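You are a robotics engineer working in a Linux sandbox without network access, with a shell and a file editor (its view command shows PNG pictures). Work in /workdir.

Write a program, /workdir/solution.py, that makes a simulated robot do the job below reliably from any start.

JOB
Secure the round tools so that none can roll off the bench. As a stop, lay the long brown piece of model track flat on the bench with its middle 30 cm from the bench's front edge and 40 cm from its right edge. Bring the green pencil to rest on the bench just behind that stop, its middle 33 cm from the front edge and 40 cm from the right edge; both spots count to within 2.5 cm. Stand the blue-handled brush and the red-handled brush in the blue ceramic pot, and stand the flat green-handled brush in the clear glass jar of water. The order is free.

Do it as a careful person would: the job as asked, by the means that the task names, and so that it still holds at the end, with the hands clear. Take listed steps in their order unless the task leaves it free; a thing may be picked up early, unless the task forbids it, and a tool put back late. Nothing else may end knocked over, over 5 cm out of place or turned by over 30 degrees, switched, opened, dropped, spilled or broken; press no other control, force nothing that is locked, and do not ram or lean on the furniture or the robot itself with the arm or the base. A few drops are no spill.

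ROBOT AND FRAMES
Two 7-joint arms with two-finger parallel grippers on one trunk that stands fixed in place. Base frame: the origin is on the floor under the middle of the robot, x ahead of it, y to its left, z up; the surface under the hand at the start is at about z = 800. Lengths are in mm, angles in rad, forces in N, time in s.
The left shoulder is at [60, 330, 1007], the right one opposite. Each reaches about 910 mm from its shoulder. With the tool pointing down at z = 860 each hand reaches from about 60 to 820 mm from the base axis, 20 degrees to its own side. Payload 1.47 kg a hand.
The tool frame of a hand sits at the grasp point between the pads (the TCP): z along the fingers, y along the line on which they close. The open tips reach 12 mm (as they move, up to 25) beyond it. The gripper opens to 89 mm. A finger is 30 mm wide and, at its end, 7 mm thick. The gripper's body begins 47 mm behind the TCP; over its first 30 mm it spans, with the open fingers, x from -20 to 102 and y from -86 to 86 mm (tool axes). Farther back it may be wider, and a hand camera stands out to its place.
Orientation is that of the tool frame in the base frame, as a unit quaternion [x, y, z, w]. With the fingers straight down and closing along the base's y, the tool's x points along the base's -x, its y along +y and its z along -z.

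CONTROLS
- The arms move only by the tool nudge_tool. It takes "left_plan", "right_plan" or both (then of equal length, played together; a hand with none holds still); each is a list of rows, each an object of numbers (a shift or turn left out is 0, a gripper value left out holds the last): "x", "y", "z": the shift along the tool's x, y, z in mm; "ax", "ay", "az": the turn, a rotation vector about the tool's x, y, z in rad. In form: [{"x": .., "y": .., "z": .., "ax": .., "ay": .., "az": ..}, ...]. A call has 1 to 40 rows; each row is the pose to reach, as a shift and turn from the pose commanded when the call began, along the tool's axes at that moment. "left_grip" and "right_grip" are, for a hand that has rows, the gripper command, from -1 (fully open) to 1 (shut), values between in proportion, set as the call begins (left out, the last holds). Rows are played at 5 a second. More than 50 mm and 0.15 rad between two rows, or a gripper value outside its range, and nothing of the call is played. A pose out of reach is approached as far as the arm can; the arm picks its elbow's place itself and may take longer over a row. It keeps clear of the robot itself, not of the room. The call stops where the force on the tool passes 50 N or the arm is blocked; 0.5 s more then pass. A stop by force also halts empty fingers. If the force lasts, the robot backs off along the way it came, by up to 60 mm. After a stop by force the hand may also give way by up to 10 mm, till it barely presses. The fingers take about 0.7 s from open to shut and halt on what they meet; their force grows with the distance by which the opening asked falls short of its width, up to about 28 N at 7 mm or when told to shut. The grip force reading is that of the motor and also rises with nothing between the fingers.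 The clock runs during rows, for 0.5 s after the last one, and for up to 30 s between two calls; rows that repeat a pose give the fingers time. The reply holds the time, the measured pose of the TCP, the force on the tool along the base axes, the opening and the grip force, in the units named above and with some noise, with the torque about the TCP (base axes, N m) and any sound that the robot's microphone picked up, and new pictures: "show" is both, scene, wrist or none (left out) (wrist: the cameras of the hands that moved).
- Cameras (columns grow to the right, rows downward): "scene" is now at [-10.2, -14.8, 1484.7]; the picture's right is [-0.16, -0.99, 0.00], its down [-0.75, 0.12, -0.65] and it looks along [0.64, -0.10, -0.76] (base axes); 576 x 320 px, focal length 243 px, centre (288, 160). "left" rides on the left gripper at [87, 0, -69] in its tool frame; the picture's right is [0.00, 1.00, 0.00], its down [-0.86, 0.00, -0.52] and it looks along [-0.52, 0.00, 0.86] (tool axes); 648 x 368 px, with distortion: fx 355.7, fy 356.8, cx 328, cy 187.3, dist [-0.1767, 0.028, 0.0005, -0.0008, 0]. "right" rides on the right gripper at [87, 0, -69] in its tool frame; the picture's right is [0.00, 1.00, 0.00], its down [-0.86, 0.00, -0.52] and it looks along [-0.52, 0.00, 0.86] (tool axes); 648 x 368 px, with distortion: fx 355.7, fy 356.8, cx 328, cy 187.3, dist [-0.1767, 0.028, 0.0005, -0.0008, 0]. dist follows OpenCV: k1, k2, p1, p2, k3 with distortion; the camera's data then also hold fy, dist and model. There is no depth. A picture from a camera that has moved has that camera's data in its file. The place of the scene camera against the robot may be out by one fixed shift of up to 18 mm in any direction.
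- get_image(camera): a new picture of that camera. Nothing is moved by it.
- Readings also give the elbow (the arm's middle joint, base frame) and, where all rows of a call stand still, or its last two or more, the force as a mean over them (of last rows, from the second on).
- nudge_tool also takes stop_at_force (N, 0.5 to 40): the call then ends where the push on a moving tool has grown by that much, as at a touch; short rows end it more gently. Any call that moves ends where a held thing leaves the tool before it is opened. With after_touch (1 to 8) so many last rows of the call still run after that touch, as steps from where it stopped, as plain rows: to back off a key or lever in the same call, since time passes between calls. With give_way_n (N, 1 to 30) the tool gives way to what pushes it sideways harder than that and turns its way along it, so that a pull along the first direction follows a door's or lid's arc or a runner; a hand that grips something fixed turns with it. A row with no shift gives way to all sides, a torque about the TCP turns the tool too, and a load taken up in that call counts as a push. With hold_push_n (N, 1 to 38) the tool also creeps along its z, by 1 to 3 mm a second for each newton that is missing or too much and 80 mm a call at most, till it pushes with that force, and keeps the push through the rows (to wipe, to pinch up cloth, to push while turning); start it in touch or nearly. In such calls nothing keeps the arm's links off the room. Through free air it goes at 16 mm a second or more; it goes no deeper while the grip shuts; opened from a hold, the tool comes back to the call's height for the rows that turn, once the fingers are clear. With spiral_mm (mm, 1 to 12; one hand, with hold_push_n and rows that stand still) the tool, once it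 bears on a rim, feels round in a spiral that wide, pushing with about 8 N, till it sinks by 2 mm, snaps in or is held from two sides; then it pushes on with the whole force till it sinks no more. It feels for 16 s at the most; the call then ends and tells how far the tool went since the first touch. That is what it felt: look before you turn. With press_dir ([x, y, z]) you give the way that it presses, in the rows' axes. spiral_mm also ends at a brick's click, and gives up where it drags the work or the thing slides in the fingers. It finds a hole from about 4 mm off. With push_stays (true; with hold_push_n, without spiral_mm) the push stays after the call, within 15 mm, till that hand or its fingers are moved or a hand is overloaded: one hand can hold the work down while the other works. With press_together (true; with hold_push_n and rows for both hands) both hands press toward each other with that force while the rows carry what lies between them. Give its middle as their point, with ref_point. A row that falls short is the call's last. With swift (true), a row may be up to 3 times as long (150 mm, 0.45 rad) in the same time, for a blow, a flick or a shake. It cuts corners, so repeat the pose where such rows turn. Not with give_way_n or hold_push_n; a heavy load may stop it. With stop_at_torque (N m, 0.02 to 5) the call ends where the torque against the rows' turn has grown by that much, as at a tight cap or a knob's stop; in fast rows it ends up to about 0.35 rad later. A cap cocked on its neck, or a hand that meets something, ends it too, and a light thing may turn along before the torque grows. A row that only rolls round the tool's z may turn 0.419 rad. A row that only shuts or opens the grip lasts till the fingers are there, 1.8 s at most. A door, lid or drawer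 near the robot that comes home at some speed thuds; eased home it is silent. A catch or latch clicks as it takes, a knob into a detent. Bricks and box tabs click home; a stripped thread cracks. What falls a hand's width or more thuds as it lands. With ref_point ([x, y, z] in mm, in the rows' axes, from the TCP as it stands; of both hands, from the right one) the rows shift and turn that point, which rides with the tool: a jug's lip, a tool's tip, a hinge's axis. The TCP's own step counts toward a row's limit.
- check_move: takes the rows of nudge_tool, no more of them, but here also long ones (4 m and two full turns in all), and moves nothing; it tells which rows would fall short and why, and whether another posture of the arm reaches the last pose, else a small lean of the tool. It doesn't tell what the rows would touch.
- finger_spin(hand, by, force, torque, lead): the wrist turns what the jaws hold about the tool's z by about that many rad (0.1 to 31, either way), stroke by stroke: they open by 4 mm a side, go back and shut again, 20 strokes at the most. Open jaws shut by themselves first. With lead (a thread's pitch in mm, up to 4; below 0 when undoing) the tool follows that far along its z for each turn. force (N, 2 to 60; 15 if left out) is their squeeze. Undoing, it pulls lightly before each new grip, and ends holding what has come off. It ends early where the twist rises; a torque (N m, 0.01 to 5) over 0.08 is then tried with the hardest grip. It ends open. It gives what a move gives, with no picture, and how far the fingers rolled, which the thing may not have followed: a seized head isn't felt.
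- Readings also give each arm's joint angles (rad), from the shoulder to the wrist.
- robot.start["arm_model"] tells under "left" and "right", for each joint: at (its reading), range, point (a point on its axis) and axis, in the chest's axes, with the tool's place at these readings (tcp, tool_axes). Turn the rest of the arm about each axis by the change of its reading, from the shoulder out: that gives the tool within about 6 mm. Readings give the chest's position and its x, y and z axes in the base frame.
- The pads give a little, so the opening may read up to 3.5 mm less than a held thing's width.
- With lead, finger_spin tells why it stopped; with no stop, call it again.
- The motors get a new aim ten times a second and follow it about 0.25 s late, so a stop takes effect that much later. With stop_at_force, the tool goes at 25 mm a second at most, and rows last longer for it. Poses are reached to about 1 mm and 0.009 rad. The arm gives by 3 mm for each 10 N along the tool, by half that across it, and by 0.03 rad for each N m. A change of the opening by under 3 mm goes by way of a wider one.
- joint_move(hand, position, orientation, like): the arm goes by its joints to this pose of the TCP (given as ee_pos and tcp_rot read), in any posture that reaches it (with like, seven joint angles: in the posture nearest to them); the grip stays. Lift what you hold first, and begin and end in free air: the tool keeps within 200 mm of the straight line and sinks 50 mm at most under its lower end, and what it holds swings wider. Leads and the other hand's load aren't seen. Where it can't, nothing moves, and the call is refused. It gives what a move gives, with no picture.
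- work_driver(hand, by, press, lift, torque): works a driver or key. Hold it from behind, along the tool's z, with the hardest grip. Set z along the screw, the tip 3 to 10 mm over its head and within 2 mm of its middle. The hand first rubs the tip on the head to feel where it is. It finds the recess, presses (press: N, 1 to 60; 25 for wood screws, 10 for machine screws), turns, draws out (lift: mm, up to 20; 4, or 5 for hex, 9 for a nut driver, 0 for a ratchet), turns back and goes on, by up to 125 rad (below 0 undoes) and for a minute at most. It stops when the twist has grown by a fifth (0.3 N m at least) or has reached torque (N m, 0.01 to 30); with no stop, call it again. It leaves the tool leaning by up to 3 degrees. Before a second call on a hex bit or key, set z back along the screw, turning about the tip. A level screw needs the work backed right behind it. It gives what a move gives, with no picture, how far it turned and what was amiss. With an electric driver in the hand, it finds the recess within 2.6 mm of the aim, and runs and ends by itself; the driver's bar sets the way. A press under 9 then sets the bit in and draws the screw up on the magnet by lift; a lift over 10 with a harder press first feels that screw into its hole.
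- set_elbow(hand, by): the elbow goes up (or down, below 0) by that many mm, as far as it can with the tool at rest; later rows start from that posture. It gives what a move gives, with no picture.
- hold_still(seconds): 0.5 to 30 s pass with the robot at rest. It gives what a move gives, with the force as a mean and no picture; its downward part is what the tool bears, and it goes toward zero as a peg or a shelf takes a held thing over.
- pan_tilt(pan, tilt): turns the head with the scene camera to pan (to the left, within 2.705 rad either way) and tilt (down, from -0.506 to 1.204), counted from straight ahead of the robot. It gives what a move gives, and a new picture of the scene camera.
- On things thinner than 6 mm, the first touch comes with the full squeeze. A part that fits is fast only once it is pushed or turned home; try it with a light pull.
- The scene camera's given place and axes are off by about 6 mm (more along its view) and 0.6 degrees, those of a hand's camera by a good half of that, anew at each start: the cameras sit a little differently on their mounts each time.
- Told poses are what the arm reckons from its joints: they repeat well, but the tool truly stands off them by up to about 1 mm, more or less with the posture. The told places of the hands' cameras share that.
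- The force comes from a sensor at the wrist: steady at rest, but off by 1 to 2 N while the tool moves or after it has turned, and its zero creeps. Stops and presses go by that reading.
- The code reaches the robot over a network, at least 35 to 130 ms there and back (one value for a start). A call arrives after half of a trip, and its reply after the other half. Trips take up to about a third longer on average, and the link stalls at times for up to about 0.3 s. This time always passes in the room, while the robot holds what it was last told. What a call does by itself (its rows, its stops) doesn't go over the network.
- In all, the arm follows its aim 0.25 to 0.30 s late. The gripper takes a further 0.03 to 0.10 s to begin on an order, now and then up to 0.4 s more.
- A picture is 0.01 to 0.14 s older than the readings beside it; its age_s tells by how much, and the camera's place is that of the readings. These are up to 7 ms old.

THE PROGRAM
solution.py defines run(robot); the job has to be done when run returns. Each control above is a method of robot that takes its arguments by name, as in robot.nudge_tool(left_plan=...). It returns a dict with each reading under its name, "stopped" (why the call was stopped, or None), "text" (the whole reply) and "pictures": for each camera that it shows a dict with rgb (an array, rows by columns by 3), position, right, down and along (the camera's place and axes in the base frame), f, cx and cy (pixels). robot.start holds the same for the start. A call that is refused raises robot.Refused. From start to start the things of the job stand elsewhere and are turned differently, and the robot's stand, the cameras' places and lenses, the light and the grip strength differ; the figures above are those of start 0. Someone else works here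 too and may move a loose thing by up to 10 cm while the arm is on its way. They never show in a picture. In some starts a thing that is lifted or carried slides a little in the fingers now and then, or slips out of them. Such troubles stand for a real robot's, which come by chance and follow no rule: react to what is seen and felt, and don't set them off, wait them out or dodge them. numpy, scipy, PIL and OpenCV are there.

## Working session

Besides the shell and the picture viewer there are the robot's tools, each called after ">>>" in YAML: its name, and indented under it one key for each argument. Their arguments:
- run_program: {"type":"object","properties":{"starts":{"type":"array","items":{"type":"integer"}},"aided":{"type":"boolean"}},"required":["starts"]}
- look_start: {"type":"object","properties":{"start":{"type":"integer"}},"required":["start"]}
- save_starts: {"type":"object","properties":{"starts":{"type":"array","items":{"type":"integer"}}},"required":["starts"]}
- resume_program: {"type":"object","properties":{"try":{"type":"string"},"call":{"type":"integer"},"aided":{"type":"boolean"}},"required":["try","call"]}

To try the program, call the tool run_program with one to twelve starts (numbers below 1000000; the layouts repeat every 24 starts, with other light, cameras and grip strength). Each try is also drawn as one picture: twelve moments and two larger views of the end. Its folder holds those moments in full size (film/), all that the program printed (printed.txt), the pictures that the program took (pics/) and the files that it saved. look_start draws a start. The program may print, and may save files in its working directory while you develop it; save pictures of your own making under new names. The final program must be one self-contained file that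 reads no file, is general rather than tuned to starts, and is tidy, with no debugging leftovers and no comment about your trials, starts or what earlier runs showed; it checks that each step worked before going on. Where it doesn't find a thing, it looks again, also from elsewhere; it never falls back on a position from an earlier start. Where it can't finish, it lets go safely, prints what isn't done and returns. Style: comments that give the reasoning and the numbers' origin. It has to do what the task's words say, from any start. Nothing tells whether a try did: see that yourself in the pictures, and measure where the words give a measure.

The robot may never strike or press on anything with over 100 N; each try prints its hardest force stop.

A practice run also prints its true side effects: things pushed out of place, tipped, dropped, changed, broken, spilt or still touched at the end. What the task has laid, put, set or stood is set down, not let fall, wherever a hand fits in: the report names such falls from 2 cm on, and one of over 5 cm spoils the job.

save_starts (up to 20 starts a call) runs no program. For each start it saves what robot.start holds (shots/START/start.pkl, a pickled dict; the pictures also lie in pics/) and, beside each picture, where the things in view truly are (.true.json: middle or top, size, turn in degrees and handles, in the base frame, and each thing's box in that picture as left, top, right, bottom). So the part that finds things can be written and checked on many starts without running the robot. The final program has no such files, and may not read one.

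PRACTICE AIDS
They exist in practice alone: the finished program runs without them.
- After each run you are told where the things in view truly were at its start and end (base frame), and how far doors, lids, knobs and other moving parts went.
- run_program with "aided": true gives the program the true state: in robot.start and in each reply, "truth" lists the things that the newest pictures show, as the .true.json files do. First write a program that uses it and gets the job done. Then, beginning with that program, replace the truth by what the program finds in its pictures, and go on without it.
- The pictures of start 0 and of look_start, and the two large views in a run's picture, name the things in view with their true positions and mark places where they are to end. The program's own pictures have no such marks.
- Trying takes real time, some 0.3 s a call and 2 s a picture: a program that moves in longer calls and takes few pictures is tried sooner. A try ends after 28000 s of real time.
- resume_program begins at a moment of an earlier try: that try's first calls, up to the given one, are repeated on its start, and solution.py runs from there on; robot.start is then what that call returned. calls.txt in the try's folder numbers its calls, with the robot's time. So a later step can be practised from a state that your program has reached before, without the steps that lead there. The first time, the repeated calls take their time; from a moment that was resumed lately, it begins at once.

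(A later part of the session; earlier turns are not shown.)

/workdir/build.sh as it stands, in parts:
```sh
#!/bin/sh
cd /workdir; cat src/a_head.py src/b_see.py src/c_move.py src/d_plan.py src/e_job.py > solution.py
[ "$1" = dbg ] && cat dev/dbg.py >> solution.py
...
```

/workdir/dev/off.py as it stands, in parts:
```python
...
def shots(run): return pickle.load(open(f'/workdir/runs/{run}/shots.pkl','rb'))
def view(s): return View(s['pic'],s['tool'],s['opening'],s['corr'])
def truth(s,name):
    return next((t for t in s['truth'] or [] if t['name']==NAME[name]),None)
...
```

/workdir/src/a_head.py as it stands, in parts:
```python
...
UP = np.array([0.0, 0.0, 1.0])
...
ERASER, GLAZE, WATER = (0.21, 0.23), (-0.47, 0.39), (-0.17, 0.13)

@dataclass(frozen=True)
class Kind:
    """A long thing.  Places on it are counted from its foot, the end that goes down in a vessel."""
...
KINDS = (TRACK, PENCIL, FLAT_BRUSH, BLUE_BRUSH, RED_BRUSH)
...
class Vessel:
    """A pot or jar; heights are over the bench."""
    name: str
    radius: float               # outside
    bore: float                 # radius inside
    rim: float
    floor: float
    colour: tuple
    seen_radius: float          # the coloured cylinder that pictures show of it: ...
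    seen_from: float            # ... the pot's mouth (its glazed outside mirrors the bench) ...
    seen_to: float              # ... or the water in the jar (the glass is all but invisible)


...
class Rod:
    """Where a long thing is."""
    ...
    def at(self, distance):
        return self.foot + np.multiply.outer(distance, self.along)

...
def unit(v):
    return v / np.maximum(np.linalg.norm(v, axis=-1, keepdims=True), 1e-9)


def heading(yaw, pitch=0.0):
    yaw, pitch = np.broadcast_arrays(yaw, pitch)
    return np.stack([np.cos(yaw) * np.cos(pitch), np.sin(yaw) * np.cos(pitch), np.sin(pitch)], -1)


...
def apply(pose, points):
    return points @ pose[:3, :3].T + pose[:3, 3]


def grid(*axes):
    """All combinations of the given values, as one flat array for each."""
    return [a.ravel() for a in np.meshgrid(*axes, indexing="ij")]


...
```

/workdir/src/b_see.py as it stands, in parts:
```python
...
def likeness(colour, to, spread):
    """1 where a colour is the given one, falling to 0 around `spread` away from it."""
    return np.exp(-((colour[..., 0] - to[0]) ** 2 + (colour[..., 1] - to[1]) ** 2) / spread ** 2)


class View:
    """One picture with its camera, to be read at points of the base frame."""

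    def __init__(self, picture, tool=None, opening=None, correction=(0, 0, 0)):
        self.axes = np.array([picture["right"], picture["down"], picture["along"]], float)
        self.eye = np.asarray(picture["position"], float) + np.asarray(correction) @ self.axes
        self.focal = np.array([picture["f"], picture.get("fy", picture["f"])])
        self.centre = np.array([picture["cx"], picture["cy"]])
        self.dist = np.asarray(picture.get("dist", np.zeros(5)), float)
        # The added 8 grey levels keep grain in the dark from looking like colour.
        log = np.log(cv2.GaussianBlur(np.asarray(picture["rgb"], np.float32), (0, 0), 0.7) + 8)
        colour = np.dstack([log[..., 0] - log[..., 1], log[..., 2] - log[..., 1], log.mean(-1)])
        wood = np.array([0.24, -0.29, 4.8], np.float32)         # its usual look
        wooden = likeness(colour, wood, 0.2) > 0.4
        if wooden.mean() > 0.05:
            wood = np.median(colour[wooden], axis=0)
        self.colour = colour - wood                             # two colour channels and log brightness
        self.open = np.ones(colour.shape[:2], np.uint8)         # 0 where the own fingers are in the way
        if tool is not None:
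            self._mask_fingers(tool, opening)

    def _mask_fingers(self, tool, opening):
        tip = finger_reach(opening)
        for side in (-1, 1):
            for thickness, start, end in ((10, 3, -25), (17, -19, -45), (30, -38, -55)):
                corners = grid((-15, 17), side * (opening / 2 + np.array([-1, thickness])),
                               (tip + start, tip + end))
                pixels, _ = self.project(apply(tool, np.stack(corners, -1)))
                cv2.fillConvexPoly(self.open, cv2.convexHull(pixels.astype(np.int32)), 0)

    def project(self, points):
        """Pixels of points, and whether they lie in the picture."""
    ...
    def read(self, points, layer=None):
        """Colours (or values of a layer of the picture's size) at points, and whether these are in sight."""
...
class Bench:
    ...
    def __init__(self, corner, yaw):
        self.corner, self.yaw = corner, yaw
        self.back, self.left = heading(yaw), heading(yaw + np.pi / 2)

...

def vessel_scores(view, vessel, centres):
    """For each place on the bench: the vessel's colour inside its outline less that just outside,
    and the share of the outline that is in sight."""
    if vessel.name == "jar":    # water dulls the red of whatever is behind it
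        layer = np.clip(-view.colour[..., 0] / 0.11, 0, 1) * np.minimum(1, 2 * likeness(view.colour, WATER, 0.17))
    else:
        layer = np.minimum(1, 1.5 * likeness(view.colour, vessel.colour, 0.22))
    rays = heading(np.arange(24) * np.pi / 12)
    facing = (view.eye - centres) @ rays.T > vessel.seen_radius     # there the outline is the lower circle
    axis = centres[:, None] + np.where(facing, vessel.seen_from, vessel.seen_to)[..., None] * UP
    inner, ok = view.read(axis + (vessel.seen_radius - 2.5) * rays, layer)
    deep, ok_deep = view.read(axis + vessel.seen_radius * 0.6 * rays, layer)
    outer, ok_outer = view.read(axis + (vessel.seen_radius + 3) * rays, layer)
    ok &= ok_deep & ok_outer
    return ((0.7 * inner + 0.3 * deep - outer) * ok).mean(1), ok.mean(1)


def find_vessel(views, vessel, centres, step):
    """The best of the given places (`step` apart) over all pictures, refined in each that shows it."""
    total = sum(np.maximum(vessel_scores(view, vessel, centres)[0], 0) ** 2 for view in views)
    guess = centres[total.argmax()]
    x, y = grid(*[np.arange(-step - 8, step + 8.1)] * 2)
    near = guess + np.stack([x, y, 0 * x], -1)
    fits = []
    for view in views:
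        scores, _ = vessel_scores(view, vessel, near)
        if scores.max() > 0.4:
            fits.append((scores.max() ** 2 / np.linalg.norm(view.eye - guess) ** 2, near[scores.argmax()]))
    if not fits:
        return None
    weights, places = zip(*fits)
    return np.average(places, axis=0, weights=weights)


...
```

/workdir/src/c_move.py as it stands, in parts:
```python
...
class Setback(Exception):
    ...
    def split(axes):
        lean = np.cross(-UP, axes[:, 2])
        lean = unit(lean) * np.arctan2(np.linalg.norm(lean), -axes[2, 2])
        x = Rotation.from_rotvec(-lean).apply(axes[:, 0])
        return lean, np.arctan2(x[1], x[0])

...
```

View /tmp/a.png

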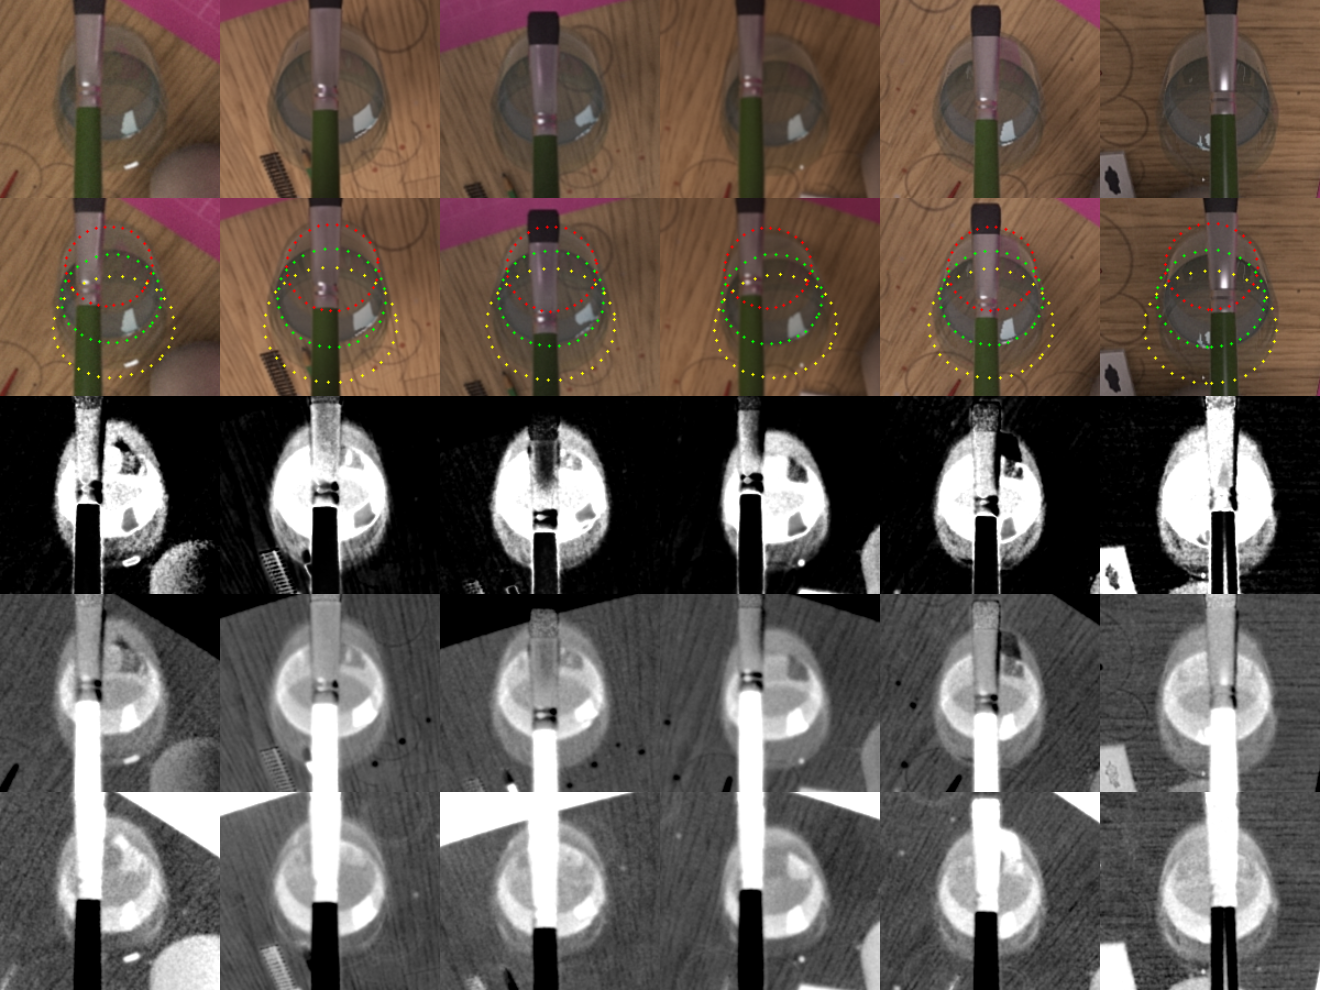

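```bash
cd /workdir && python3 - <<'E'
p='src/a_head.py'; s=open(p).read()
a=s.index('    colour: tuple\n    seen_radius'); b=s.index('@dataclass\nclass Rod')
s=s[:a]+'''    outlines: tuple             # (radius, from, to) of the tinted cylinders that pictures show of it


# The pot shows by its mouth, as its glazed outside mirrors the bench.  The jar shows by the water's
# surface and, more faintly, by its glass.
VESSELS = {"pot": Vessel("pot", 29, 24, 65, 4, ((28.5, 65, 65),)),
           "jar": Vessel("jar", 35, 29, 84, 6, ((31.5, 50, 50), (34, 0, 80)))}


'''+s[b:]
open(p,'w').write(s)
p='src/b_see.py'; s=open(p).read()
s=s.replace("def __init__(self, picture, tool=None, opening=None, correction=(0, 0, 0)):","def __init__(self, picture, tool=None, opening=None, correction=(0, 0, 0), held=None):")
s=s.replace('''            self._mask_fingers(tool, opening)
''','''            self._mask_fingers(tool, opening)
        if held is not None:
            self._mask(apply(tool, np.concatenate([held.at(np.array([-5, held.kind.hold_at])) + (0, side, 0)
                                                   for side in (-held.kind.radius - 2, held.kind.radius + 2)])))

    def _mask(self, corners):
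        cv2.fillConvexPoly(self.open, cv2.convexHull(self.project(corners)[0].astype(np.int32)), 0)
''')
s=s.replace('''                pixels, _ = self.project(apply(tool, np.stack(corners, -1)))
                cv2.fillConvexPoly(self.open, cv2.convexHull(pixels.astype(np.int32)), 0)
''','''                self._mask(apply(tool, np.stack(corners, -1)))
''')
s=s.replace("# 0 where the own fingers are in the way","# 0 where the fingers, or what they hold, hide the view")
a=s.index('def vessel_scores('); b=s.index('def find_vessel(')
s=s[:a]+'''def vessel_scores(view, vessel, centres):
    """For each place on the bench: the vessel's tint inside its outlines less that just outside, over the
    part that is in sight (but at least two thirds of them are asked for)."""
    if vessel.name == "jar":    # water dulls the red of whatever is behind it
        tint = np.clip(-view.colour[..., 0] / TUNE[0], 0, 1) * np.minimum(1, 2 * likeness(view.colour, WATER, TUNE[1]))
    else:
        tint = np.minimum(1, 1.5 * likeness(view.colour, GLAZE, 0.22))
    rays, scores = heading(np.arange(24) * np.pi / 12), 0
    for radius, low, high in vessel.outlines:
        facing = (view.eye - centres) @ rays.T > radius     # there the outline is the lower circle
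        axis = centres[:, None] + np.where(facing, low, high)[..., None] * UP
        (inner, deep, outer), ok = view.read(np.array([axis + r * rays for r in (radius - 2.5, 0.7 * radius, radius + 3)]), tint)
        ok = ok.all(0)
        scores += (((1-TUNE[2]) * inner + TUNE[2] * deep - outer) * ok).sum(1) / np.maximum(ok.sum(1), 16)
    return scores
TUNE=[0.17,0.17,0.3]


'''+s[b:]
s=s.replace("np.maximum(vessel_scores(view, vessel, centres)[0], 0)","np.maximum(vessel_scores(view, vessel, centres), 0)").replace("scores, _ = vessel_scores(view, vessel, near)","scores = vessel_scores(view, vessel, near)")
open(p,'w').write(s)
E
cat > dev/e_aim.py <<'E'
import sys,glob; sys.path.insert(0,'/workdir/dev')
from off import *
K={k.name:k for k in KINDS}
def load(first='008'):
    D=[]
    for run in sorted(glob.glob('/workdir/runs/0*/shots.pkl')):
        run=run.split('/')[-2]
        if run<first: continue
        S=shots(run); corr={s['hand']:s['corr'] for s in S}; seen=0
        for i,s in enumerate(S):
            if not s['truth']: continue
            ctx=s['ctx'][-1]
            if ctx=='aim':
                name,foot,along=s['held'][s['hand']]; k=K[name]; names=[k.vessel]; held=Rod(k,foot,along)
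            elif ctx=='survey' and (i<10 or i>=len(S)-16): names=['jar','pot']; held=None
            else: continue
            v=View(s['pic'],s['tool'],s['opening'],corr[s['hand']],held)
            for name in names:
                t=truth(s,name)
                if t: D.append((name,ctx+('' if i<10 or ctx=='aim' else '2'),run,s['n'],v,np.array([*t['centre'][:2],800.])))
    return D
def ev(D,name,ctxs,show=4,ves=None):
    ves=ves or VESSELS[name]
    x,y=grid(*[np.arange(-240,241,6.)]*2); far=np.stack([x,y,0*x],-1)[np.hypot(x,y)>25]
    x,y=grid(*[np.arange(-12,13.)]*2); near=np.stack([x,y,0*x],-1)
    for ctx in ctxs:
        R=[]
        for nm,cx,run,n,v,c in D:
            if nm!=name or cx!=ctx or not v.read(c+np.array([[0,30,50],[0,-30,50],[30,0,50],[-30,0,50.]]))[1].sum()>=(2 if cx=='aim' else 4): continue
            sc=vessel_scores(v,ves,c+near); i=sc.argmax(); o=vessel_scores(v,ves,c+far)
            d=near[i]; fw=unit((c-v.eye)*(1,1,0))
            R.append((sc[i],o.max(),np.linalg.norm(d),d@fw,run,n,(c+far[o.argmax()])[:2]))
        A=np.array([r[:4] for r in R])
        print(name,ctx,len(R),'score min/5%/med',np.percentile(A[:,0],[0,5,50]),'false max/95%',np.percentile(A[:,1],[100,95]),'margin min',(A[:,0]-A[:,1]).min().round(2),'err mean/max',A[:,2].mean().round(1),A[:,2].max().round(1),'bias',A[:,3].mean().round(1))
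        for r in sorted(R,key=lambda r:r[0]-r[1])[:show]: print('    ',np.array(r[:4]),*r[4:])
if __name__=='__main__':
    D=load()
    for name in ('jar','pot'): ev(D,name,('aim','survey','survey2'))
E
time python3 dev/e_aim.py
```

```text
jar aim 22 score min/5%/med [0.57 0.66 0.73] false max/95% [0.64 0.54] margin min 0.04 err mean/max 2.8 5.1 bias -1.8
     [ 0.68  0.64  4.47 -3.44] 010_start7 79 [683.  80.]
     [0.57 0.46 3.61 3.04] 011_start28 118 [806. -42.]
     [ 0.67  0.44  3.   -2.44] 011_start11 295 [699. 122.]
     [ 0.67  0.42  3.   -2.43] 011_start11 157 [699. 122.]
jar survey 23 score min/5%/med [0.71 0.74 0.8 ] false max/95% [0.76 0.71] margin min 0.04 err mean/max 2.9 6.4 bias -1.1
     [ 0.75  0.71  2.24 -0.51] 011_start9 14 [578. 117.]
     [ 0.76  0.67  6.4  -5.99] 010_start7 9 [677.  80.]
     [ 0.75  0.64  3.61 -1.61] 010_start2 14 [606. 128.]
     [0.83 0.71 2.24 1.2 ] 011_start11 9 [687.  80.]
jar survey2 83 score min/5%/med [0.47 0.58 0.73] false max/95% [0.75 0.72] margin min -0.07 err mean/max 3.7 12.0 bias 2.3
     [ 0.47  0.54 12.   11.86] 011_start8 169 [625. 122.]
     [0.65 0.67 4.47 1.41] 008_start0 344 [669.  59.]
     [0.72 0.73 6.   0.71] 010_start2 177 [606. 128.]
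     [0.47 0.48 6.   5.93] 010_start6 160 [646. 111.]
pot aim 32 score min/5%/med [0.51 0.81 0.97] false max/95% [0.24 0.16] margin min 0.38 err mean/max 2.7 5.7 bias -1.7
     [ 0.51  0.13  3.61 -3.61] 011_start27 139 [168. 338.]
     [ 0.75  0.16  2.83 -2.42] 010_start7 138 [245.  58.]
     [ 0.85  0.15  3.61 -0.96] 010_start2 138 [300. 355.]
     [ 0.86  0.13  2.   -1.48] 010_start6 137 [174. 336.]
pot survey 35 score min/5%/med [0.62 0.75 0.95] false max/95% [0.16 0.13] margin min 0.53 err mean/max 3.1 9.5 bias -1.5
     [ 0.62  0.08  8.54 -0.03] 010_start1 15 [438. 250.]
     [ 0.69  0.08  3.61 -3.56] 011_start28 15 [421. 120.]
     [ 0.77  0.13  9.49 -8.77] 011_start28 14 [433. 156.]
     [ 0.88  0.16  7.81 -7.78] 011_start28 5 [397. 168.]
pot survey2 84 score min/5%/med [0.43 0.64 0.79] false max/95% [0.26 0.23] margin min 0.3 err mean/max 3.1 11.2 bias -2.0
     [ 0.52  0.22  3.16 -2.99] 010_start7 161 [179.  40.]
     [ 0.43  0.07 11.18 -2.02] 010_start1 209 [432. 208.]
     [ 0.58  0.18  2.24 -2.23] 011_start28 216 [433. 156.]
     [ 0.63  0.23  4.24 -0.71] 010_start7 159 [179.  46.]
real	0m21.766s
user	0m20.817s
sys	0m1.770s
```

```bash
cd /workdir && cat > /tmp/t.py <<'E'
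import sys,glob; sys.path.insert(0,'/workdir/dev')
import e_aim
from e_aim import *
D=[d for d in load() if d[0]=='jar']
def mk(outl,scale,clip,deepw,gate,gap):
    def f(view,vessel,centres):
        key=(scale,gate)
        if getattr(view,'_k',None)!=key:
            view._k=key; view._t=(np.clip(-view.colour[...,0]/scale,0,1)*np.minimum(1,2*likeness(view.colour,WATER,gate))).astype(np.float32)
        rays,scores=heading(np.arange(24)*np.pi/12),0
        for radius,low,high,w in outl:
            facing=(view.eye-centres)@rays.T>radius
            axis=centres[:,None]+np.where(facing,low,high)[...,None]*UP
            (inner,deep,outer),ok=view.read(np.array([axis+r*rays for r in (radius-gap,0.6*radius,radius+gap)]),view._t)
            ok=ok.all(0)
            e=np.clip(((1-deepw)*inner+deepw*deep-outer)/clip,-1,1)
            scores+=w*(e*ok).sum(1)/np.maximum(ok.sum(1),16)
        return scores
    return f
H=((32,0,50,1),)
for args in ((H,0.11,1,0.3,0.17,2.7),(H,0.2,0.4,0.3,0.17,2.7),(H,0.2,0.3,0.0,0.17,2.7),(H,0.2,0.4,0.3,0.22,3.5),(H,0.16,0.5,0.3,0.2,3.5),(((32,0,50,.7),(31.5,50,50,.3)),0.2,0.4,0.3,0.2,3),(((32,0,50,.6),(34,0,80,.4)),0.2,0.4,0.2,0.2,3)):
    print(args); e_aim.vessel_scores=mk(*args); ev(D,'jar',('aim','survey','survey2'),0)
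E
time python3 /tmp/t.py
```

```text
(((32, 0, 50, 1),), 0.11, 1, 0.3, 0.17, 2.7)
jar aim 22 score min/5%/med [0.36 0.38 0.47] false max/95% [0.49 0.48] margin min -0.11 err mean/max 3.3 5.8 bias -1.3
jar survey 23 score min/5%/med [0.62 0.62 0.74] false max/95% [0.48 0.45] margin min 0.17 err mean/max 2.9 6.4 bias -1.0
jar survey2 83 score min/5%/med [0.36 0.42 0.55] false max/95% [0.47 0.44] margin min -0.02 err mean/max 3.3 11.0 bias 0.7
(((32, 0, 50, 1),), 0.2, 0.4, 0.3, 0.17, 2.7)
jar aim 22 score min/5%/med [0.55 0.68 0.76] false max/95% [0.79 0.78] margin min -0.1 err mean/max 2.9 5.8 bias -1.5
jar survey 23 score min/5%/med [0.96 0.97 1.  ] false max/95% [0.78 0.68] margin min 0.2 err mean/max 3.3 5.7 bias -1.5
jar survey2 83 score min/5%/med [0.59 0.77 0.94] false max/95% [0.74 0.7 ] margin min 0.06 err mean/max 3.4 13.9 bias 1.8
(((32, 0, 50, 1),), 0.2, 0.3, 0.0, 0.17, 2.7)
jar aim 22 score min/5%/med [0.62 0.69 0.81] false max/95% [0.7  0.68] margin min 0.01 err mean/max 2.8 5.4 bias -1.6
jar survey 23 score min/5%/med [0.89 0.9  1.  ] false max/95% [0.67 0.58] margin min 0.29 err mean/max 3.2 6.4 bias -1.2
jar survey2 83 score min/5%/med [0.6  0.83 0.96] false max/95% [0.71 0.66] margin min 0.13 err mean/max 3.5 12.0 bias 1.6
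(((32, 0, 50, 1),), 0.2, 0.4, 0.3, 0.22, 3.5)
jar aim 22 score min/5%/med [0.57 0.69 0.79] false max/95% [0.83 0.82] margin min -0.14 err mean/max 3.6 6.4 bias -2.1
jar survey 23 score min/5%/med [0.97 0.98 1.  ] false max/95% [0.85 0.75] margin min 0.14 err mean/max 4.0 6.3 bias -1.8
jar survey2 83 score min/5%/med [0.62 0.83 0.96] false max/95% [0.79 0.76] margin min 0.06 err mean/max 3.5 11.2 bias 1.7
(((32, 0, 50, 1),), 0.16, 0.5, 0.3, 0.2, 3.5)
jar aim 22 score min/5%/med [0.55 0.69 0.77] false max/95% [0.8  0.78] margin min -0.12 err mean/max 3.2 5.8 bias -1.5
jar survey 23 score min/5%/med [0.97 0.97 1.  ] false max/95% [0.82 0.73] margin min 0.16 err mean/max 3.4 5.7 bias -1.4
jar survey2 83 score min/5%/med [0.57 0.75 0.93] false max/95% [0.75 0.71] margin min -0.03 err mean/max 3.7 11.2 bias 2.2
(((32, 0, 50, 0.7), (31.5, 50, 50, 0.3)), 0.2, 0.4, 0.3, 0.2, 3)
jar aim 22 score min/5%/med [0.57 0.69 0.75] false max/95% [0.68 0.68] margin min 0.01 err mean/max 3.4 5.8 bias -2.0
jar survey 23 score min/5%/med [0.88 0.88 0.92] false max/95% [0.67 0.64] margin min 0.25 err mean/max 3.7 6.4 bias -2.5
jar survey2 83 score min/5%/med [0.52 0.71 0.84] false max/95% [0.64 0.61] margin min 0.08 err mean/max 3.0 11.2 bias 0.5
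(((32, 0, 50, 0.6), (34, 0, 80, 0.4)), 0.2, 0.4, 0.2, 0.2, 3)
jar aim 22 score min/5%/med [0.51 0.53 0.7 ] false max/95% [0.62 0.59] margin min -0.08 err mean/max 2.9 6.4 bias -2.0
jar survey 23 score min/5%/med [0.71 0.71 0.82] false max/95% [0.61 0.56] margin min 0.19 err mean/max 2.8 6.4 bias -0.5
jar survey2 83 score min/5%/med [0.63 0.71 0.8 ] false max/95% [0.62 0.58] margin min 0.12 err mean/max 3.2 12.0 bias 1.3
real	0m50.776s
user	0m46.052s
sys	0m6.753s
```

```bash
cd /workdir; wc -l src/*.py; cat src/a_head.py src/b_see.py
```

```text
  134 src/a_head.py
  353 src/b_see.py
  222 src/c_move.py
  146 src/d_plan.py
  496 src/e_job.py
 1351 total
"""Secure the round tools on the hobby bench.

The hand cameras survey the bench: its front and right edges, the five long things, the pot, the
jar and the height of whatever else stands there.  The track and the pencil are then laid on their
spots and the brushes are stood in their vessels.  Each thing is looked at again just before it is
taken and just after it is let go, and a last survey decides whether anything has to be redone.

Lengths are in mm, angles in rad, forces in N, all in the base frame unless "tool" is said.
"""
from dataclasses import dataclass

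import cv2
import numpy as np
from scipy import ndimage
from scipy.spatial import cKDTree
from scipy.spatial.transform import Rotation

UP = np.array([0.0, 0.0, 1.0])
BENCH_Z = 800.0                 # given height of the bench top; grasps feel for the exact one
SIDE = {"left": 1, "right": -1}

# Colours are (log red/green, log blue/green) less the same for the bench's wood, which takes out
# exposure, shadow and colour cast.  The values are medians measured on pictures of the materials.
WOOD, MAT, STEEL = (0.0, 0.0), (0.62, 0.76), (-0.15, 0.26)
GREEN, OLIVE, BLUE, RED = (-0.58, -0.17), (-0.37, -0.24), (-0.46, 0.68), (0.56, 0.17)
ERASER, GLAZE, WATER = (0.21, 0.23), (-0.47, 0.39), (-0.17, 0.13)


@dataclass(frozen=True)
class Kind:
    """A long thing.  Places on it are counted from its foot, the end that goes down in a vessel."""
    name: str
    length: float
    radius: float               # half its greatest width
    height: float               # of its axis over the bench
    paint: tuple                # colour by which it is spotted; None for the track, which is just dark
    parts: tuple                # (from, to, colour) as measured in close-up pictures
    hold_at: float              # where it is gripped
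    vessel: str = None          # where it is to stand, or else ...
    spot: tuple = None          # ... where it is to lie: from the front edge, from the right edge


# Brushes stand on their handles in the dry pot, so that the bristles keep their shape; the one for
# the water goes in head first.  They are held near their balance point, on the thick part of the
# handle, and high enough for the fingers to stay about 20 mm over the vessel's rim.
TRACK = Kind("track", 174, 8, 2, None, ((0, 174, None),), 87, spot=(300, 400))
PENCIL = Kind("pencil", 172, 4, 4, GREEN, ((0, 10, ERASER), (10, 24, STEEL), (24, 157, GREEN)), 86,
              spot=(330, 400))
FLAT_BRUSH = Kind("green-handled brush", 190, 5, 6, OLIVE, ((0, 46, STEEL), (46, 190, OLIVE)), 112, "jar")
BLUE_BRUSH = Kind("blue-handled brush", 180, 4, 4, BLUE, ((0, 132, BLUE), (132, 164, STEEL)), 98, "pot")
RED_BRUSH = Kind("red-handled brush", 170, 4.5, 4, RED, ((0, 121, RED), (121, 156, STEEL)), 96, "pot")
KINDS = (TRACK, PENCIL, FLAT_BRUSH, BLUE_BRUSH, RED_BRUSH)


@dataclass(frozen=True)
class Vessel:
    """A pot or jar; heights are over the bench."""
    name: str
    radius: float               # outside
    bore: float                 # radius inside
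    rim: float
    floor: float
    outlines: tuple             # (radius, from, to) of the tinted cylinders that pictures show of it


# The pot shows by its mouth, as its glazed outside mirrors the bench.  The jar shows by the water's
# surface and, more faintly, by its glass.
VESSELS = {"pot": Vessel("pot", 29, 24, 65, 4, ((28.5, 65, 65),)),
           "jar": Vessel("jar", 35, 29, 84, 6, ((31.5, 50, 50), (34, 0, 80)))}


@dataclass
class Rod:
    """Where a long thing is."""
    kind: Kind
    foot: np.ndarray
    along: np.ndarray           # unit vector from the foot to the other end
    score: float = 0.0          # how well it fits the pictures, about 1 at best

    def at(self, distance):
        return self.foot + np.multiply.outer(distance, self.along)

    @property
    def middle(self):
        return self.at(self.kind.length / 2)

    @property
    def yaw(self):
        return np.arctan2(self.along[1], self.along[0])

    def points(self):
        return self.at(np.linspace(0, self.kind.length, 24))

    def moved(self, by):
        return Rod(self.kind, apply(by, self.foot), by[:3, :3] @ self.along, self.score)


def unit(v):
    return v / np.maximum(np.linalg.norm(v, axis=-1, keepdims=True), 1e-9)


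def heading(yaw, pitch=0.0):
    yaw, pitch = np.broadcast_arrays(yaw, pitch)
    return np.stack([np.cos(yaw) * np.cos(pitch), np.sin(yaw) * np.cos(pitch), np.sin(pitch)], -1)


def wrap(angle):
    return (angle + np.pi) % (2 * np.pi) - np.pi


def make_pose(position, axes):
    pose = np.eye(4)
    pose[:3, :3], pose[:3, 3] = axes, position
    return pose


def shifted(pose, by):
    return make_pose(pose[:3, 3] + by, pose[:3, :3])


def apply(pose, points):
    return points @ pose[:3, :3].T + pose[:3, 3]


def grid(*axes):
    """All combinations of the given values, as one flat array for each."""
    return [a.ravel() for a in np.meshgrid(*axes, indexing="ij")]


def finger_reach(opening):
    """How far the tips stand beyond the TCP: 12 mm when open, 25 at most, 24 when shut (by touch)."""
    return 25.0 - (opening - 20.0) ** 2 / 370.0


# ---------------------------------------------------------------------------------------------
# Seeing

def likeness(colour, to, spread):
    """1 where a colour is the given one, falling to 0 around `spread` away from it."""
    return np.exp(-((colour[..., 0] - to[0]) ** 2 + (colour[..., 1] - to[1]) ** 2) / spread ** 2)


class View:
    """One picture with its camera, to be read at points of the base frame."""

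    def __init__(self, picture, tool=None, opening=None, correction=(0, 0, 0), held=None):
        self.axes = np.array([picture["right"], picture["down"], picture["along"]], float)
        self.eye = np.asarray(picture["position"], float) + np.asarray(correction) @ self.axes
        self.focal = np.array([picture["f"], picture.get("fy", picture["f"])])
        self.centre = np.array([picture["cx"], picture["cy"]])
        self.dist = np.asarray(picture.get("dist", np.zeros(5)), float)
        # The added 8 grey levels keep grain in the dark from looking like colour.
        log = np.log(cv2.GaussianBlur(np.asarray(picture["rgb"], np.float32), (0, 0), 0.7) + 8)
        colour = np.dstack([log[..., 0] - log[..., 1], log[..., 2] - log[..., 1], log.mean(-1)])
        wood = np.array([0.24, -0.29, 4.8], np.float32)         # its usual look
        wooden = likeness(colour, wood, 0.2) > 0.4
        if wooden.mean() > 0.05:
            wood = np.median(colour[wooden], axis=0)
        self.colour = colour - wood                             # two colour channels and log brightness
        self.open = np.ones(colour.shape[:2], np.uint8)         # 0 where the fingers, or what they hold, hide the view
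        if tool is not None:
            self._mask_fingers(tool, opening)
        if held is not None:
            self._mask(apply(tool, np.concatenate([held.at(np.array([-5, held.kind.hold_at])) + (0, side, 0)
                                                   for side in (-held.kind.radius - 2, held.kind.radius + 2)])))

    def _mask(self, corners):
        cv2.fillConvexPoly(self.open, cv2.convexHull(self.project(corners)[0].astype(np.int32)), 0)

    def _mask_fingers(self, tool, opening):
        tip = finger_reach(opening)
        for side in (-1, 1):
            for thickness, start, end in ((10, 3, -25), (17, -19, -45), (30, -38, -55)):
                corners = grid((-15, 17), side * (opening / 2 + np.array([-1, thickness])),
                               (tip + start, tip + end))
                self._mask(apply(tool, np.stack(corners, -1)))

    def project(self, points):
        """Pixels of points, and whether they lie in the picture."""
        local = (points - self.eye) @ self.axes.T
        depth = np.maximum(local[..., 2], 10.0)
        x, y = local[..., 0] / depth, local[..., 1] / depth
        r2 = np.minimum(x * x + y * y, 3.0)
        k1, k2, p1, p2, k3 = self.dist
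        gain = 1 + r2 * (k1 + r2 * (k2 + r2 * k3))
        pixels = np.stack([x * gain + 2 * p1 * x * y + p2 * (r2 + 2 * x * x),
                           y * gain + 2 * p2 * x * y + p1 * (r2 + 2 * y * y)], -1) * self.focal + self.centre
        inside = ((pixels >= 0) & (pixels <= np.array(self.open.shape[::-1]) - 1)).all(-1)
        return pixels, inside & (local[..., 2] > 10) & (r2 < 3.0)

    def read(self, points, layer=None):
        """Colours (or values of a layer of the picture's size) at points, and whether these are in sight."""
        pixels, inside = self.project(points)
        layer = self.colour if layer is None else layer
        count = inside.size
        table = np.zeros((-(-count // 1024) * 1024, 2), np.float32)     # remap wants a picture's shape
        table[:count] = pixels.reshape(-1, 2)
        table = table.reshape(-1, 1024, 2)
        values = cv2.remap(layer, table, None, cv2.INTER_LINEAR).reshape(-1, *layer.shape[2:])[:count]
        in_sight = cv2.remap(self.open, table, None, cv2.INTER_NEAREST).ravel()[:count] > 0
        return values.reshape(inside.shape + layer.shape[2:]), inside & in_sight.reshape(inside.shape)


def camera_correction(views, tool):
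    """Shift of a hand camera on its mount (along its own axes), from where it sees the shut fingertips."""
    brightest = np.max([view.colour[..., 2] for view in views], axis=0)     # only the fingers stay dark
    tip = apply(tool, np.array([15.0, 0.0, finger_reach(0)]))
    column, row = views[0].project(tip)[0]
    left, top = int(column) - 70, int(row) - 45
    patch = brightest[top:top + 75, left:left + 141]
    dark = patch < (np.percentile(patch, 5) + np.median(patch)) / 2
    labels, _ = ndimage.label(dark)
    widest = np.bincount(labels[-1][labels[-1] > 0], minlength=1).argmax()
    fingers = (labels == widest) & dark
    rows = np.flatnonzero(fingers.sum(1) > 20)
    if len(rows) < 8:
        return np.zeros(3)
    seen = np.array([left + np.nonzero(fingers[rows[2]:rows[2] + 12])[1].mean(), top + rows[0] - 0.5])
    shift = (np.array([column, row]) - seen) / views[0].focal * ((tip - views[0].eye) @ views[0].axes[2])
    return np.append(shift, 0) if np.abs(shift).max() < 11 else np.zeros(3)     # thrice the stated error


class Bench:
    """The bench's front right corner and its directions."""

    def __init__(self, corner, yaw):
        self.corner, self.yaw = corner, yaw
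        self.back, self.left = heading(yaw), heading(yaw + np.pi / 2)

    def point(self, from_front, from_right):
        return self.corner + np.multiply.outer(from_front, self.back) + np.multiply.outer(from_right, self.left)

    def inset(self, points):
        """How far points lie inside the nearer of the two edges."""
        return np.minimum((points - self.corner) @ self.back, (points - self.corner) @ self.left)


def find_edge(view, outward, turns):
    """The longest straight border, facing about `outward`, with bright wood inside and something else
    outside: (its length, its outward yaw, a point on it)."""
    below = np.append(view.eye[:2], BENCH_Z)
    offsets, run = np.arange(-100.0, 330.0, 2.0), np.arange(-400.0, 401.0, 8.0)
    best = (0.0, outward, below)
    for yaw in outward + turns:
        normal, tangent = heading(yaw), heading(yaw + np.pi / 2)
        colour, ok = view.read(below + offsets[:, None, None] * normal + run[:, None] * tangent)
        # The floor is wood too, but darker.  A thing lying on the bench has bench again beyond it.
        wood = likeness(colour, WOOD, 0.16) * np.clip((colour[..., 2] + 0.7) / 0.3, 0, 1) * ok
        rows = np.arange(10, len(offsets) - 12)
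        step = [np.maximum((colour[rows - 2, :, 2] - colour[rows + gap, :, 2]) / 0.3,
                           (wood[rows - 2] - wood[rows + gap]) / 0.7) for gap in (2, 12)]
        evidence = np.clip(np.minimum(*step), 0, 1) * wood[rows - 2] * wood[rows - 10] * ok[rows + 2]
        support = ndimage.uniform_filter1d(evidence.sum(1), 3) * 8
        k = support.argmax()
        if support[k] > best[0]:
            where = evidence[k] @ run / max(evidence[k].sum(), 1e-6)
            best = (support[k], yaw, below + offsets[rows[k]] * normal + where * tangent)
    return best


def agreed_edge(edges):
    """The weighted mean of the largest group of sightings that agree within 15 mm."""
    edges = [edge for edge in edges if edge[0] > 90]
    groups = [[e for e in edges if abs((e[2] - point) @ heading(yaw)) < 15] for _, yaw, point in edges]
    if not groups:
        return None
    lengths, yaws, points = map(np.array, zip(*max(groups, key=lambda group: sum(e[0] for e in group))))
    return np.average(yaws, weights=lengths ** 2), np.average(points, axis=0, weights=lengths)


def find_bench(views):
    """The front edge is long and gives the bench's turn; the right edge is square to it."""
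    front = agreed_edge([find_edge(view, np.pi, np.radians(np.arange(-20, 20.1, 1))) for view in views])
    if front is None:
        return None
    yaw = front[0] - np.pi
    right = agreed_edge([find_edge(view, yaw - np.pi / 2, np.radians([-1, 0, 1])) for view in views])
    if right is None:
        return None
    back = heading(yaw)
    return Bench(right[1] + ((front[1] - right[1]) @ back) * back, yaw)


def rod_scores(view, kind, feet, alongs, start=0.0):
    """How well the picture shows the thing, from `start` on, at each of many places: the mean evidence
    (1 is a perfect fit; hidden stretches count as a little) and the share of it that is in sight."""
    places = np.concatenate([np.arange(a + 1.5, b, 3.0) for a, b, _ in kind.parts])
    colours = [colour for a, b, colour in kind.parts for _ in np.arange(a + 1.5, b, 3.0)]
    keep = places >= start
    centres = feet[:, None] + places[keep, None] * alongs[:, None]
    across = unit(np.cross(alongs[:, None], centres - view.eye))
    middle, ok = view.read(centres)
    if kind.paint is None:
        middle = (middle + sum(view.read(centres + side * 5 * across)[0] for side in (-1, 1))) / 3
    else:
        expected = np.array(colours, np.float32)[keep]
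        painted = (expected == np.float32(kind.paint)).all(1)
    evidence, judged = np.ones(ok.shape), np.zeros(ok.shape, bool)
    for side in (-1, 1):
        beside, seen = view.read(centres + side * (kind.radius + 4) * across)
        change = middle - beside
        if kind.paint is None:      # dark sleepers with wood showing between them
            fit = np.clip(-change[..., 2] / 0.4, 0, 1) * likeness(middle, (-0.03, 0.09), 0.3)
            fit *= np.maximum(likeness(beside, WOOD, 0.25), likeness(beside, MAT, 0.4))
        else:
            # Blur mixes a thin thing with its background, so its colour lies on the line from the
            # background's to its own: evidence is how far along that line, if it keeps near it.
            line = expected - beside[..., :2]
            size = np.maximum(np.linalg.norm(line, axis=-1), 0.15)
            share = (change[..., :2] * line).sum(-1) / size ** 2
            astray = np.linalg.norm(change[..., :2] - np.clip(share, 0, 1.25)[..., None] * line, axis=-1)
            fit = np.clip(share / 0.8, 0, 1) * np.exp(-(astray / (0.06 + 0.22 * size)) ** 2)
            glint = np.clip(change[..., 2] / 0.3, 0, 1) * likeness(middle, (-0.24, 0.27), 0.15)
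            fit = np.maximum(fit, 0.6 * glint * painted)
        evidence = np.where(seen, np.minimum(evidence, fit), evidence)
        judged |= seen
    ok &= judged
    return np.where(ok, evidence, 0.2).mean(1), ok.mean(1)


def fit_lying(view, kind, middle, yaws, slides):
    """The best fit near a guess for a thing that lies on the bench, from coarse to fine."""
    middle = np.append(middle[:2], BENCH_Z + kind.height)
    best = None
    for yaw in yaws:
        centre = middle
        for slide, aside, turn in ((slides, np.arange(-3, 3.1, 1.5), np.arange(-0.06, 0.061, 0.03)),
                                   (np.arange(-6, 6.1, 2), np.arange(-2, 2.1, 1), np.arange(-0.03, 0.031, 0.015)),
                                   (np.arange(-2, 2.1, 1), np.arange(-1, 1.1, 0.5), np.arange(-0.01, 0.011, 0.005))):
            slide, aside, turn = grid(slide, aside, turn)
            centres = centre + slide[:, None] * heading(yaw + turn) + aside[:, None] * heading(yaw + np.pi / 2)
            alongs = heading(yaw + turn)
            scores, _ = rod_scores(view, kind, centres - alongs * kind.length / 2, alongs)
            k = scores.argmax()
            centre, yaw = centres[k], yaw + turn[k]
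        if best is None or scores[k] > best.score:
            best = Rod(kind, centre - alongs[k] * kind.length / 2, alongs[k], scores[k])
    return best


def streaks(view, kind, bench):
    """Middles and yaws of the longest narrow patches of the thing's colour, in a map of the bench."""
    cell = 1.5
    below = np.append(view.eye[:2], BENCH_Z + kind.height)
    x, y = np.meshgrid(*[np.arange(-480, 480, cell)] * 2, indexing="ij")
    ground = below + np.stack([x, y, 0 * x], -1)
    colour, ok = view.read(ground)
    ok &= bench.inset(ground) > -25
    if kind.paint is None:
        light = cv2.GaussianBlur(np.where(ok, colour[..., 2], -1), (0, 0), 1.3)
        dark = cv2.morphologyEx(light, cv2.MORPH_BLACKHAT, np.ones((19, 19))) > 0.25
        mask = ndimage.binary_opening(dark & ok & (likeness(colour, WOOD, 0.3) > 0.4), np.ones((5, 5)))
    else:
        mask = ok & (likeness(colour, kind.paint, 0.26) > 0.4)
    labels, _ = ndimage.label(mask, np.ones((3, 3)))
    found = []
    for label, box in enumerate(ndimage.find_objects(labels), 1):
        points = ground[box][labels[box] == label]
        if len(points) > 25:
            spread, directions = np.linalg.eigh(np.cov(points[:, :2].T))
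            width, length = np.sqrt(12 * np.maximum(spread, 0))
            if length > 22 and width < min(3 * kind.radius + 4, length / 2.5):
                found.append((length, points.mean(0), np.arctan2(directions[1, 1], directions[0, 1])))
    return [streak[1:] for streak in sorted(found, key=lambda streak: -streak[0])[:3]]


def sightings(view, kind, bench):
    """Places where this picture shows the thing lying, the best first."""
    rods = []
    for middle, yaw in streaks(view, kind, bench):
        yaws, slides = (yaw, yaw + np.pi), np.arange(-84, 85, 6.0)
        rod = fit_lying(view, kind, middle, yaws, slides)
        if rod.score < 0.45 or bench.inset(rod.middle) < 0:
            continue
        if kind in (PENCIL, FLAT_BRUSH):        # both are green: the better fit says which this is
            twin = FLAT_BRUSH if kind is PENCIL else PENCIL
            if fit_lying(view, twin, middle, yaws, slides).score > rod.score:
                continue
        rods.append(rod)
    return sorted(rods, key=lambda rod: -rod.score)


def find_lying(views, kind, bench):
    """The thing where most pictures agree on it, as the clearest and nearest of them shows it.  It takes
    two of them: a standing brush can pass for a lying one, but at another place in each picture."""
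    seen = [(rod, view) for view in views for rod in sightings(view, kind, bench)]
    groups = [[(rod, view) for rod, view in seen if np.linalg.norm(rod.middle - other.middle) < 35]
              for other, _ in seen]
    groups = [group for group in groups if len({view for _, view in group}) > 1]
    if not groups:
        return None
    group = max(groups, key=lambda members: sum(rod.score ** 3 for rod, _ in members))
    return max(group, key=lambda m: m[0].score - np.linalg.norm(m[0].middle - m[1].eye) / 1500)[0]


def find_standing(views, kind, centre):
    """The best fit for a brush that reaches the vessel's floor and sticks out of its mouth."""
    vessel = VESSELS[kind.vessel]
    depth = vessel.rim - vessel.floor
    views = [view for view in views if view.read(centre + (vessel.rim + 30) * UP)[1]]

    def best_of(yaw, lean, aside, ahead):
        alongs = heading(yaw, np.pi / 2 - lean)
        feet = (centre + vessel.floor * UP + aside[:, None] * heading(yaw + np.pi / 2)
                + (ahead - depth * np.tan(lean) / 2)[:, None] * heading(yaw))
        each = [rod_scores(view, kind, feet, alongs, start=depth * 1.25)[0] for view in views]
        scores = np.sort(each, axis=0)[-2:].mean(0)     # two pictures have to agree
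        k = scores.argmax()
        return (yaw[k], lean[k], aside[k], ahead[k]), Rod(kind, feet[k], alongs[k], scores[k])

    if len(views) < 2:
        return None
    found, rod = best_of(*grid(np.arange(0, 6.28, 0.06), np.arange(0.15, 0.76, 0.06), np.arange(-12, 13, 4.0), 0.0))
    for steps in ((0.04, 0.03, 2.0, 3.0), (0.015, 0.012, 1.0, 1.5)):
        found, rod = best_of(*grid(*[value + step * np.arange(-2, 3) for value, step in zip(found, steps)]))
    return rod if rod.score > 0.45 else None


def vessel_scores(view, vessel, centres):
    """For each place on the bench: the vessel's tint inside its outlines less that just outside, over the
    part that is in sight (but at least two thirds of them are asked for)."""
    if vessel.name == "jar":    # water dulls the red of whatever is behind it
        tint = np.clip(-view.colour[..., 0] / TUNE[0], 0, 1) * np.minimum(1, 2 * likeness(view.colour, WATER, TUNE[1]))
    else:
        tint = np.minimum(1, 1.5 * likeness(view.colour, GLAZE, 0.22))
    rays, scores = heading(np.arange(24) * np.pi / 12), 0
    for radius, low, high in vessel.outlines:
        facing = (view.eye - centres) @ rays.T > radius     # there the outline is the lower circle
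        axis = centres[:, None] + np.where(facing, low, high)[..., None] * UP
        (inner, deep, outer), ok = view.read(np.array([axis + r * rays for r in (radius - 2.5, 0.7 * radius, radius + 3)]), tint)
        ok = ok.all(0)
        scores += (((1-TUNE[2]) * inner + TUNE[2] * deep - outer) * ok).sum(1) / np.maximum(ok.sum(1), 16)
    return scores
TUNE=[0.17,0.17,0.3]


def find_vessel(views, vessel, centres, step):
    """The best of the given places (`step` apart) over all pictures, refined in each that shows it."""
    total = sum(np.maximum(vessel_scores(view, vessel, centres), 0) ** 2 for view in views)
    guess = centres[total.argmax()]
    x, y = grid(*[np.arange(-step - 8, step + 8.1)] * 2)
    near = guess + np.stack([x, y, 0 * x], -1)
    fits = []
    for view in views:
        scores = vessel_scores(view, vessel, near)
        if scores.max() > 0.4:
            fits.append((scores.max() ** 2 / np.linalg.norm(view.eye - guess) ** 2, near[scores.argmax()]))
    if not fits:
        return None
    weights, places = zip(*fits)
    return np.average(places, axis=0, weights=weights)


class Relief:
    """An upper bound on the height of whatever stands on the bench.  Space through which a camera
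    has seen bare wood or mat is empty; the rest of each column is taken to be full."""
    CELL, TOP = 8.0, 330.0

    def __init__(self, bench):
        x, y = np.meshgrid(np.arange(100, 1050, self.CELL), np.arange(-620, 850, self.CELL), indexing="ij")
        self.ground = np.stack([x, y, np.full_like(x, BENCH_Z)], -1)
        self.levels = np.concatenate([np.arange(3, 120, 6.0), np.arange(130, self.TOP + 1, 25.0)])
        self.height = np.where(bench.inset(self.ground) > 8, self.TOP, 0.0)

    def carve(self, view):
        bare = np.maximum(likeness(view.colour, WOOD, 0.13), likeness(view.colour, MAT, 0.25)) > 0.4
        bare = cv2.morphologyEx((bare & (view.colour[..., 2] > -1.3)).astype(np.uint8), cv2.MORPH_CLOSE, np.ones((3, 3)))
        bare = cv2.erode(bare, np.ones((7, 7))).astype(np.float32)      # allows for the camera's error
        todo = self.height > 0
        values, ok = view.read(self.ground[todo][:, None] + self.levels[:, None] * UP, bare)
        empty = ok & (values > 0.5)
        lowest = np.where(empty.any(1), self.levels[empty.argmax(1)] - self.levels[0], self.TOP)
        self.height[todo] = np.minimum(self.height[todo], lowest)

    def forget(self, points, radius):
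        """Takes out a thing whose shape is known."""
        near = cKDTree(np.atleast_2d(points)[:, :2]).query(self.ground[..., :2])[0] < radius
        self.height[near] = 0

    def points(self):
        """Points all over the top and the sides of what is left."""
        lower = ndimage.minimum_filter(self.height, 3)
        drop = np.arange(0, self.TOP, self.CELL)
        i, j, k = np.nonzero((self.height[..., None] - drop >= np.maximum(lower, 3)[..., None]))
        return self.ground[i, j] + (self.height[i, j] - drop[k])[:, None] * UP
```

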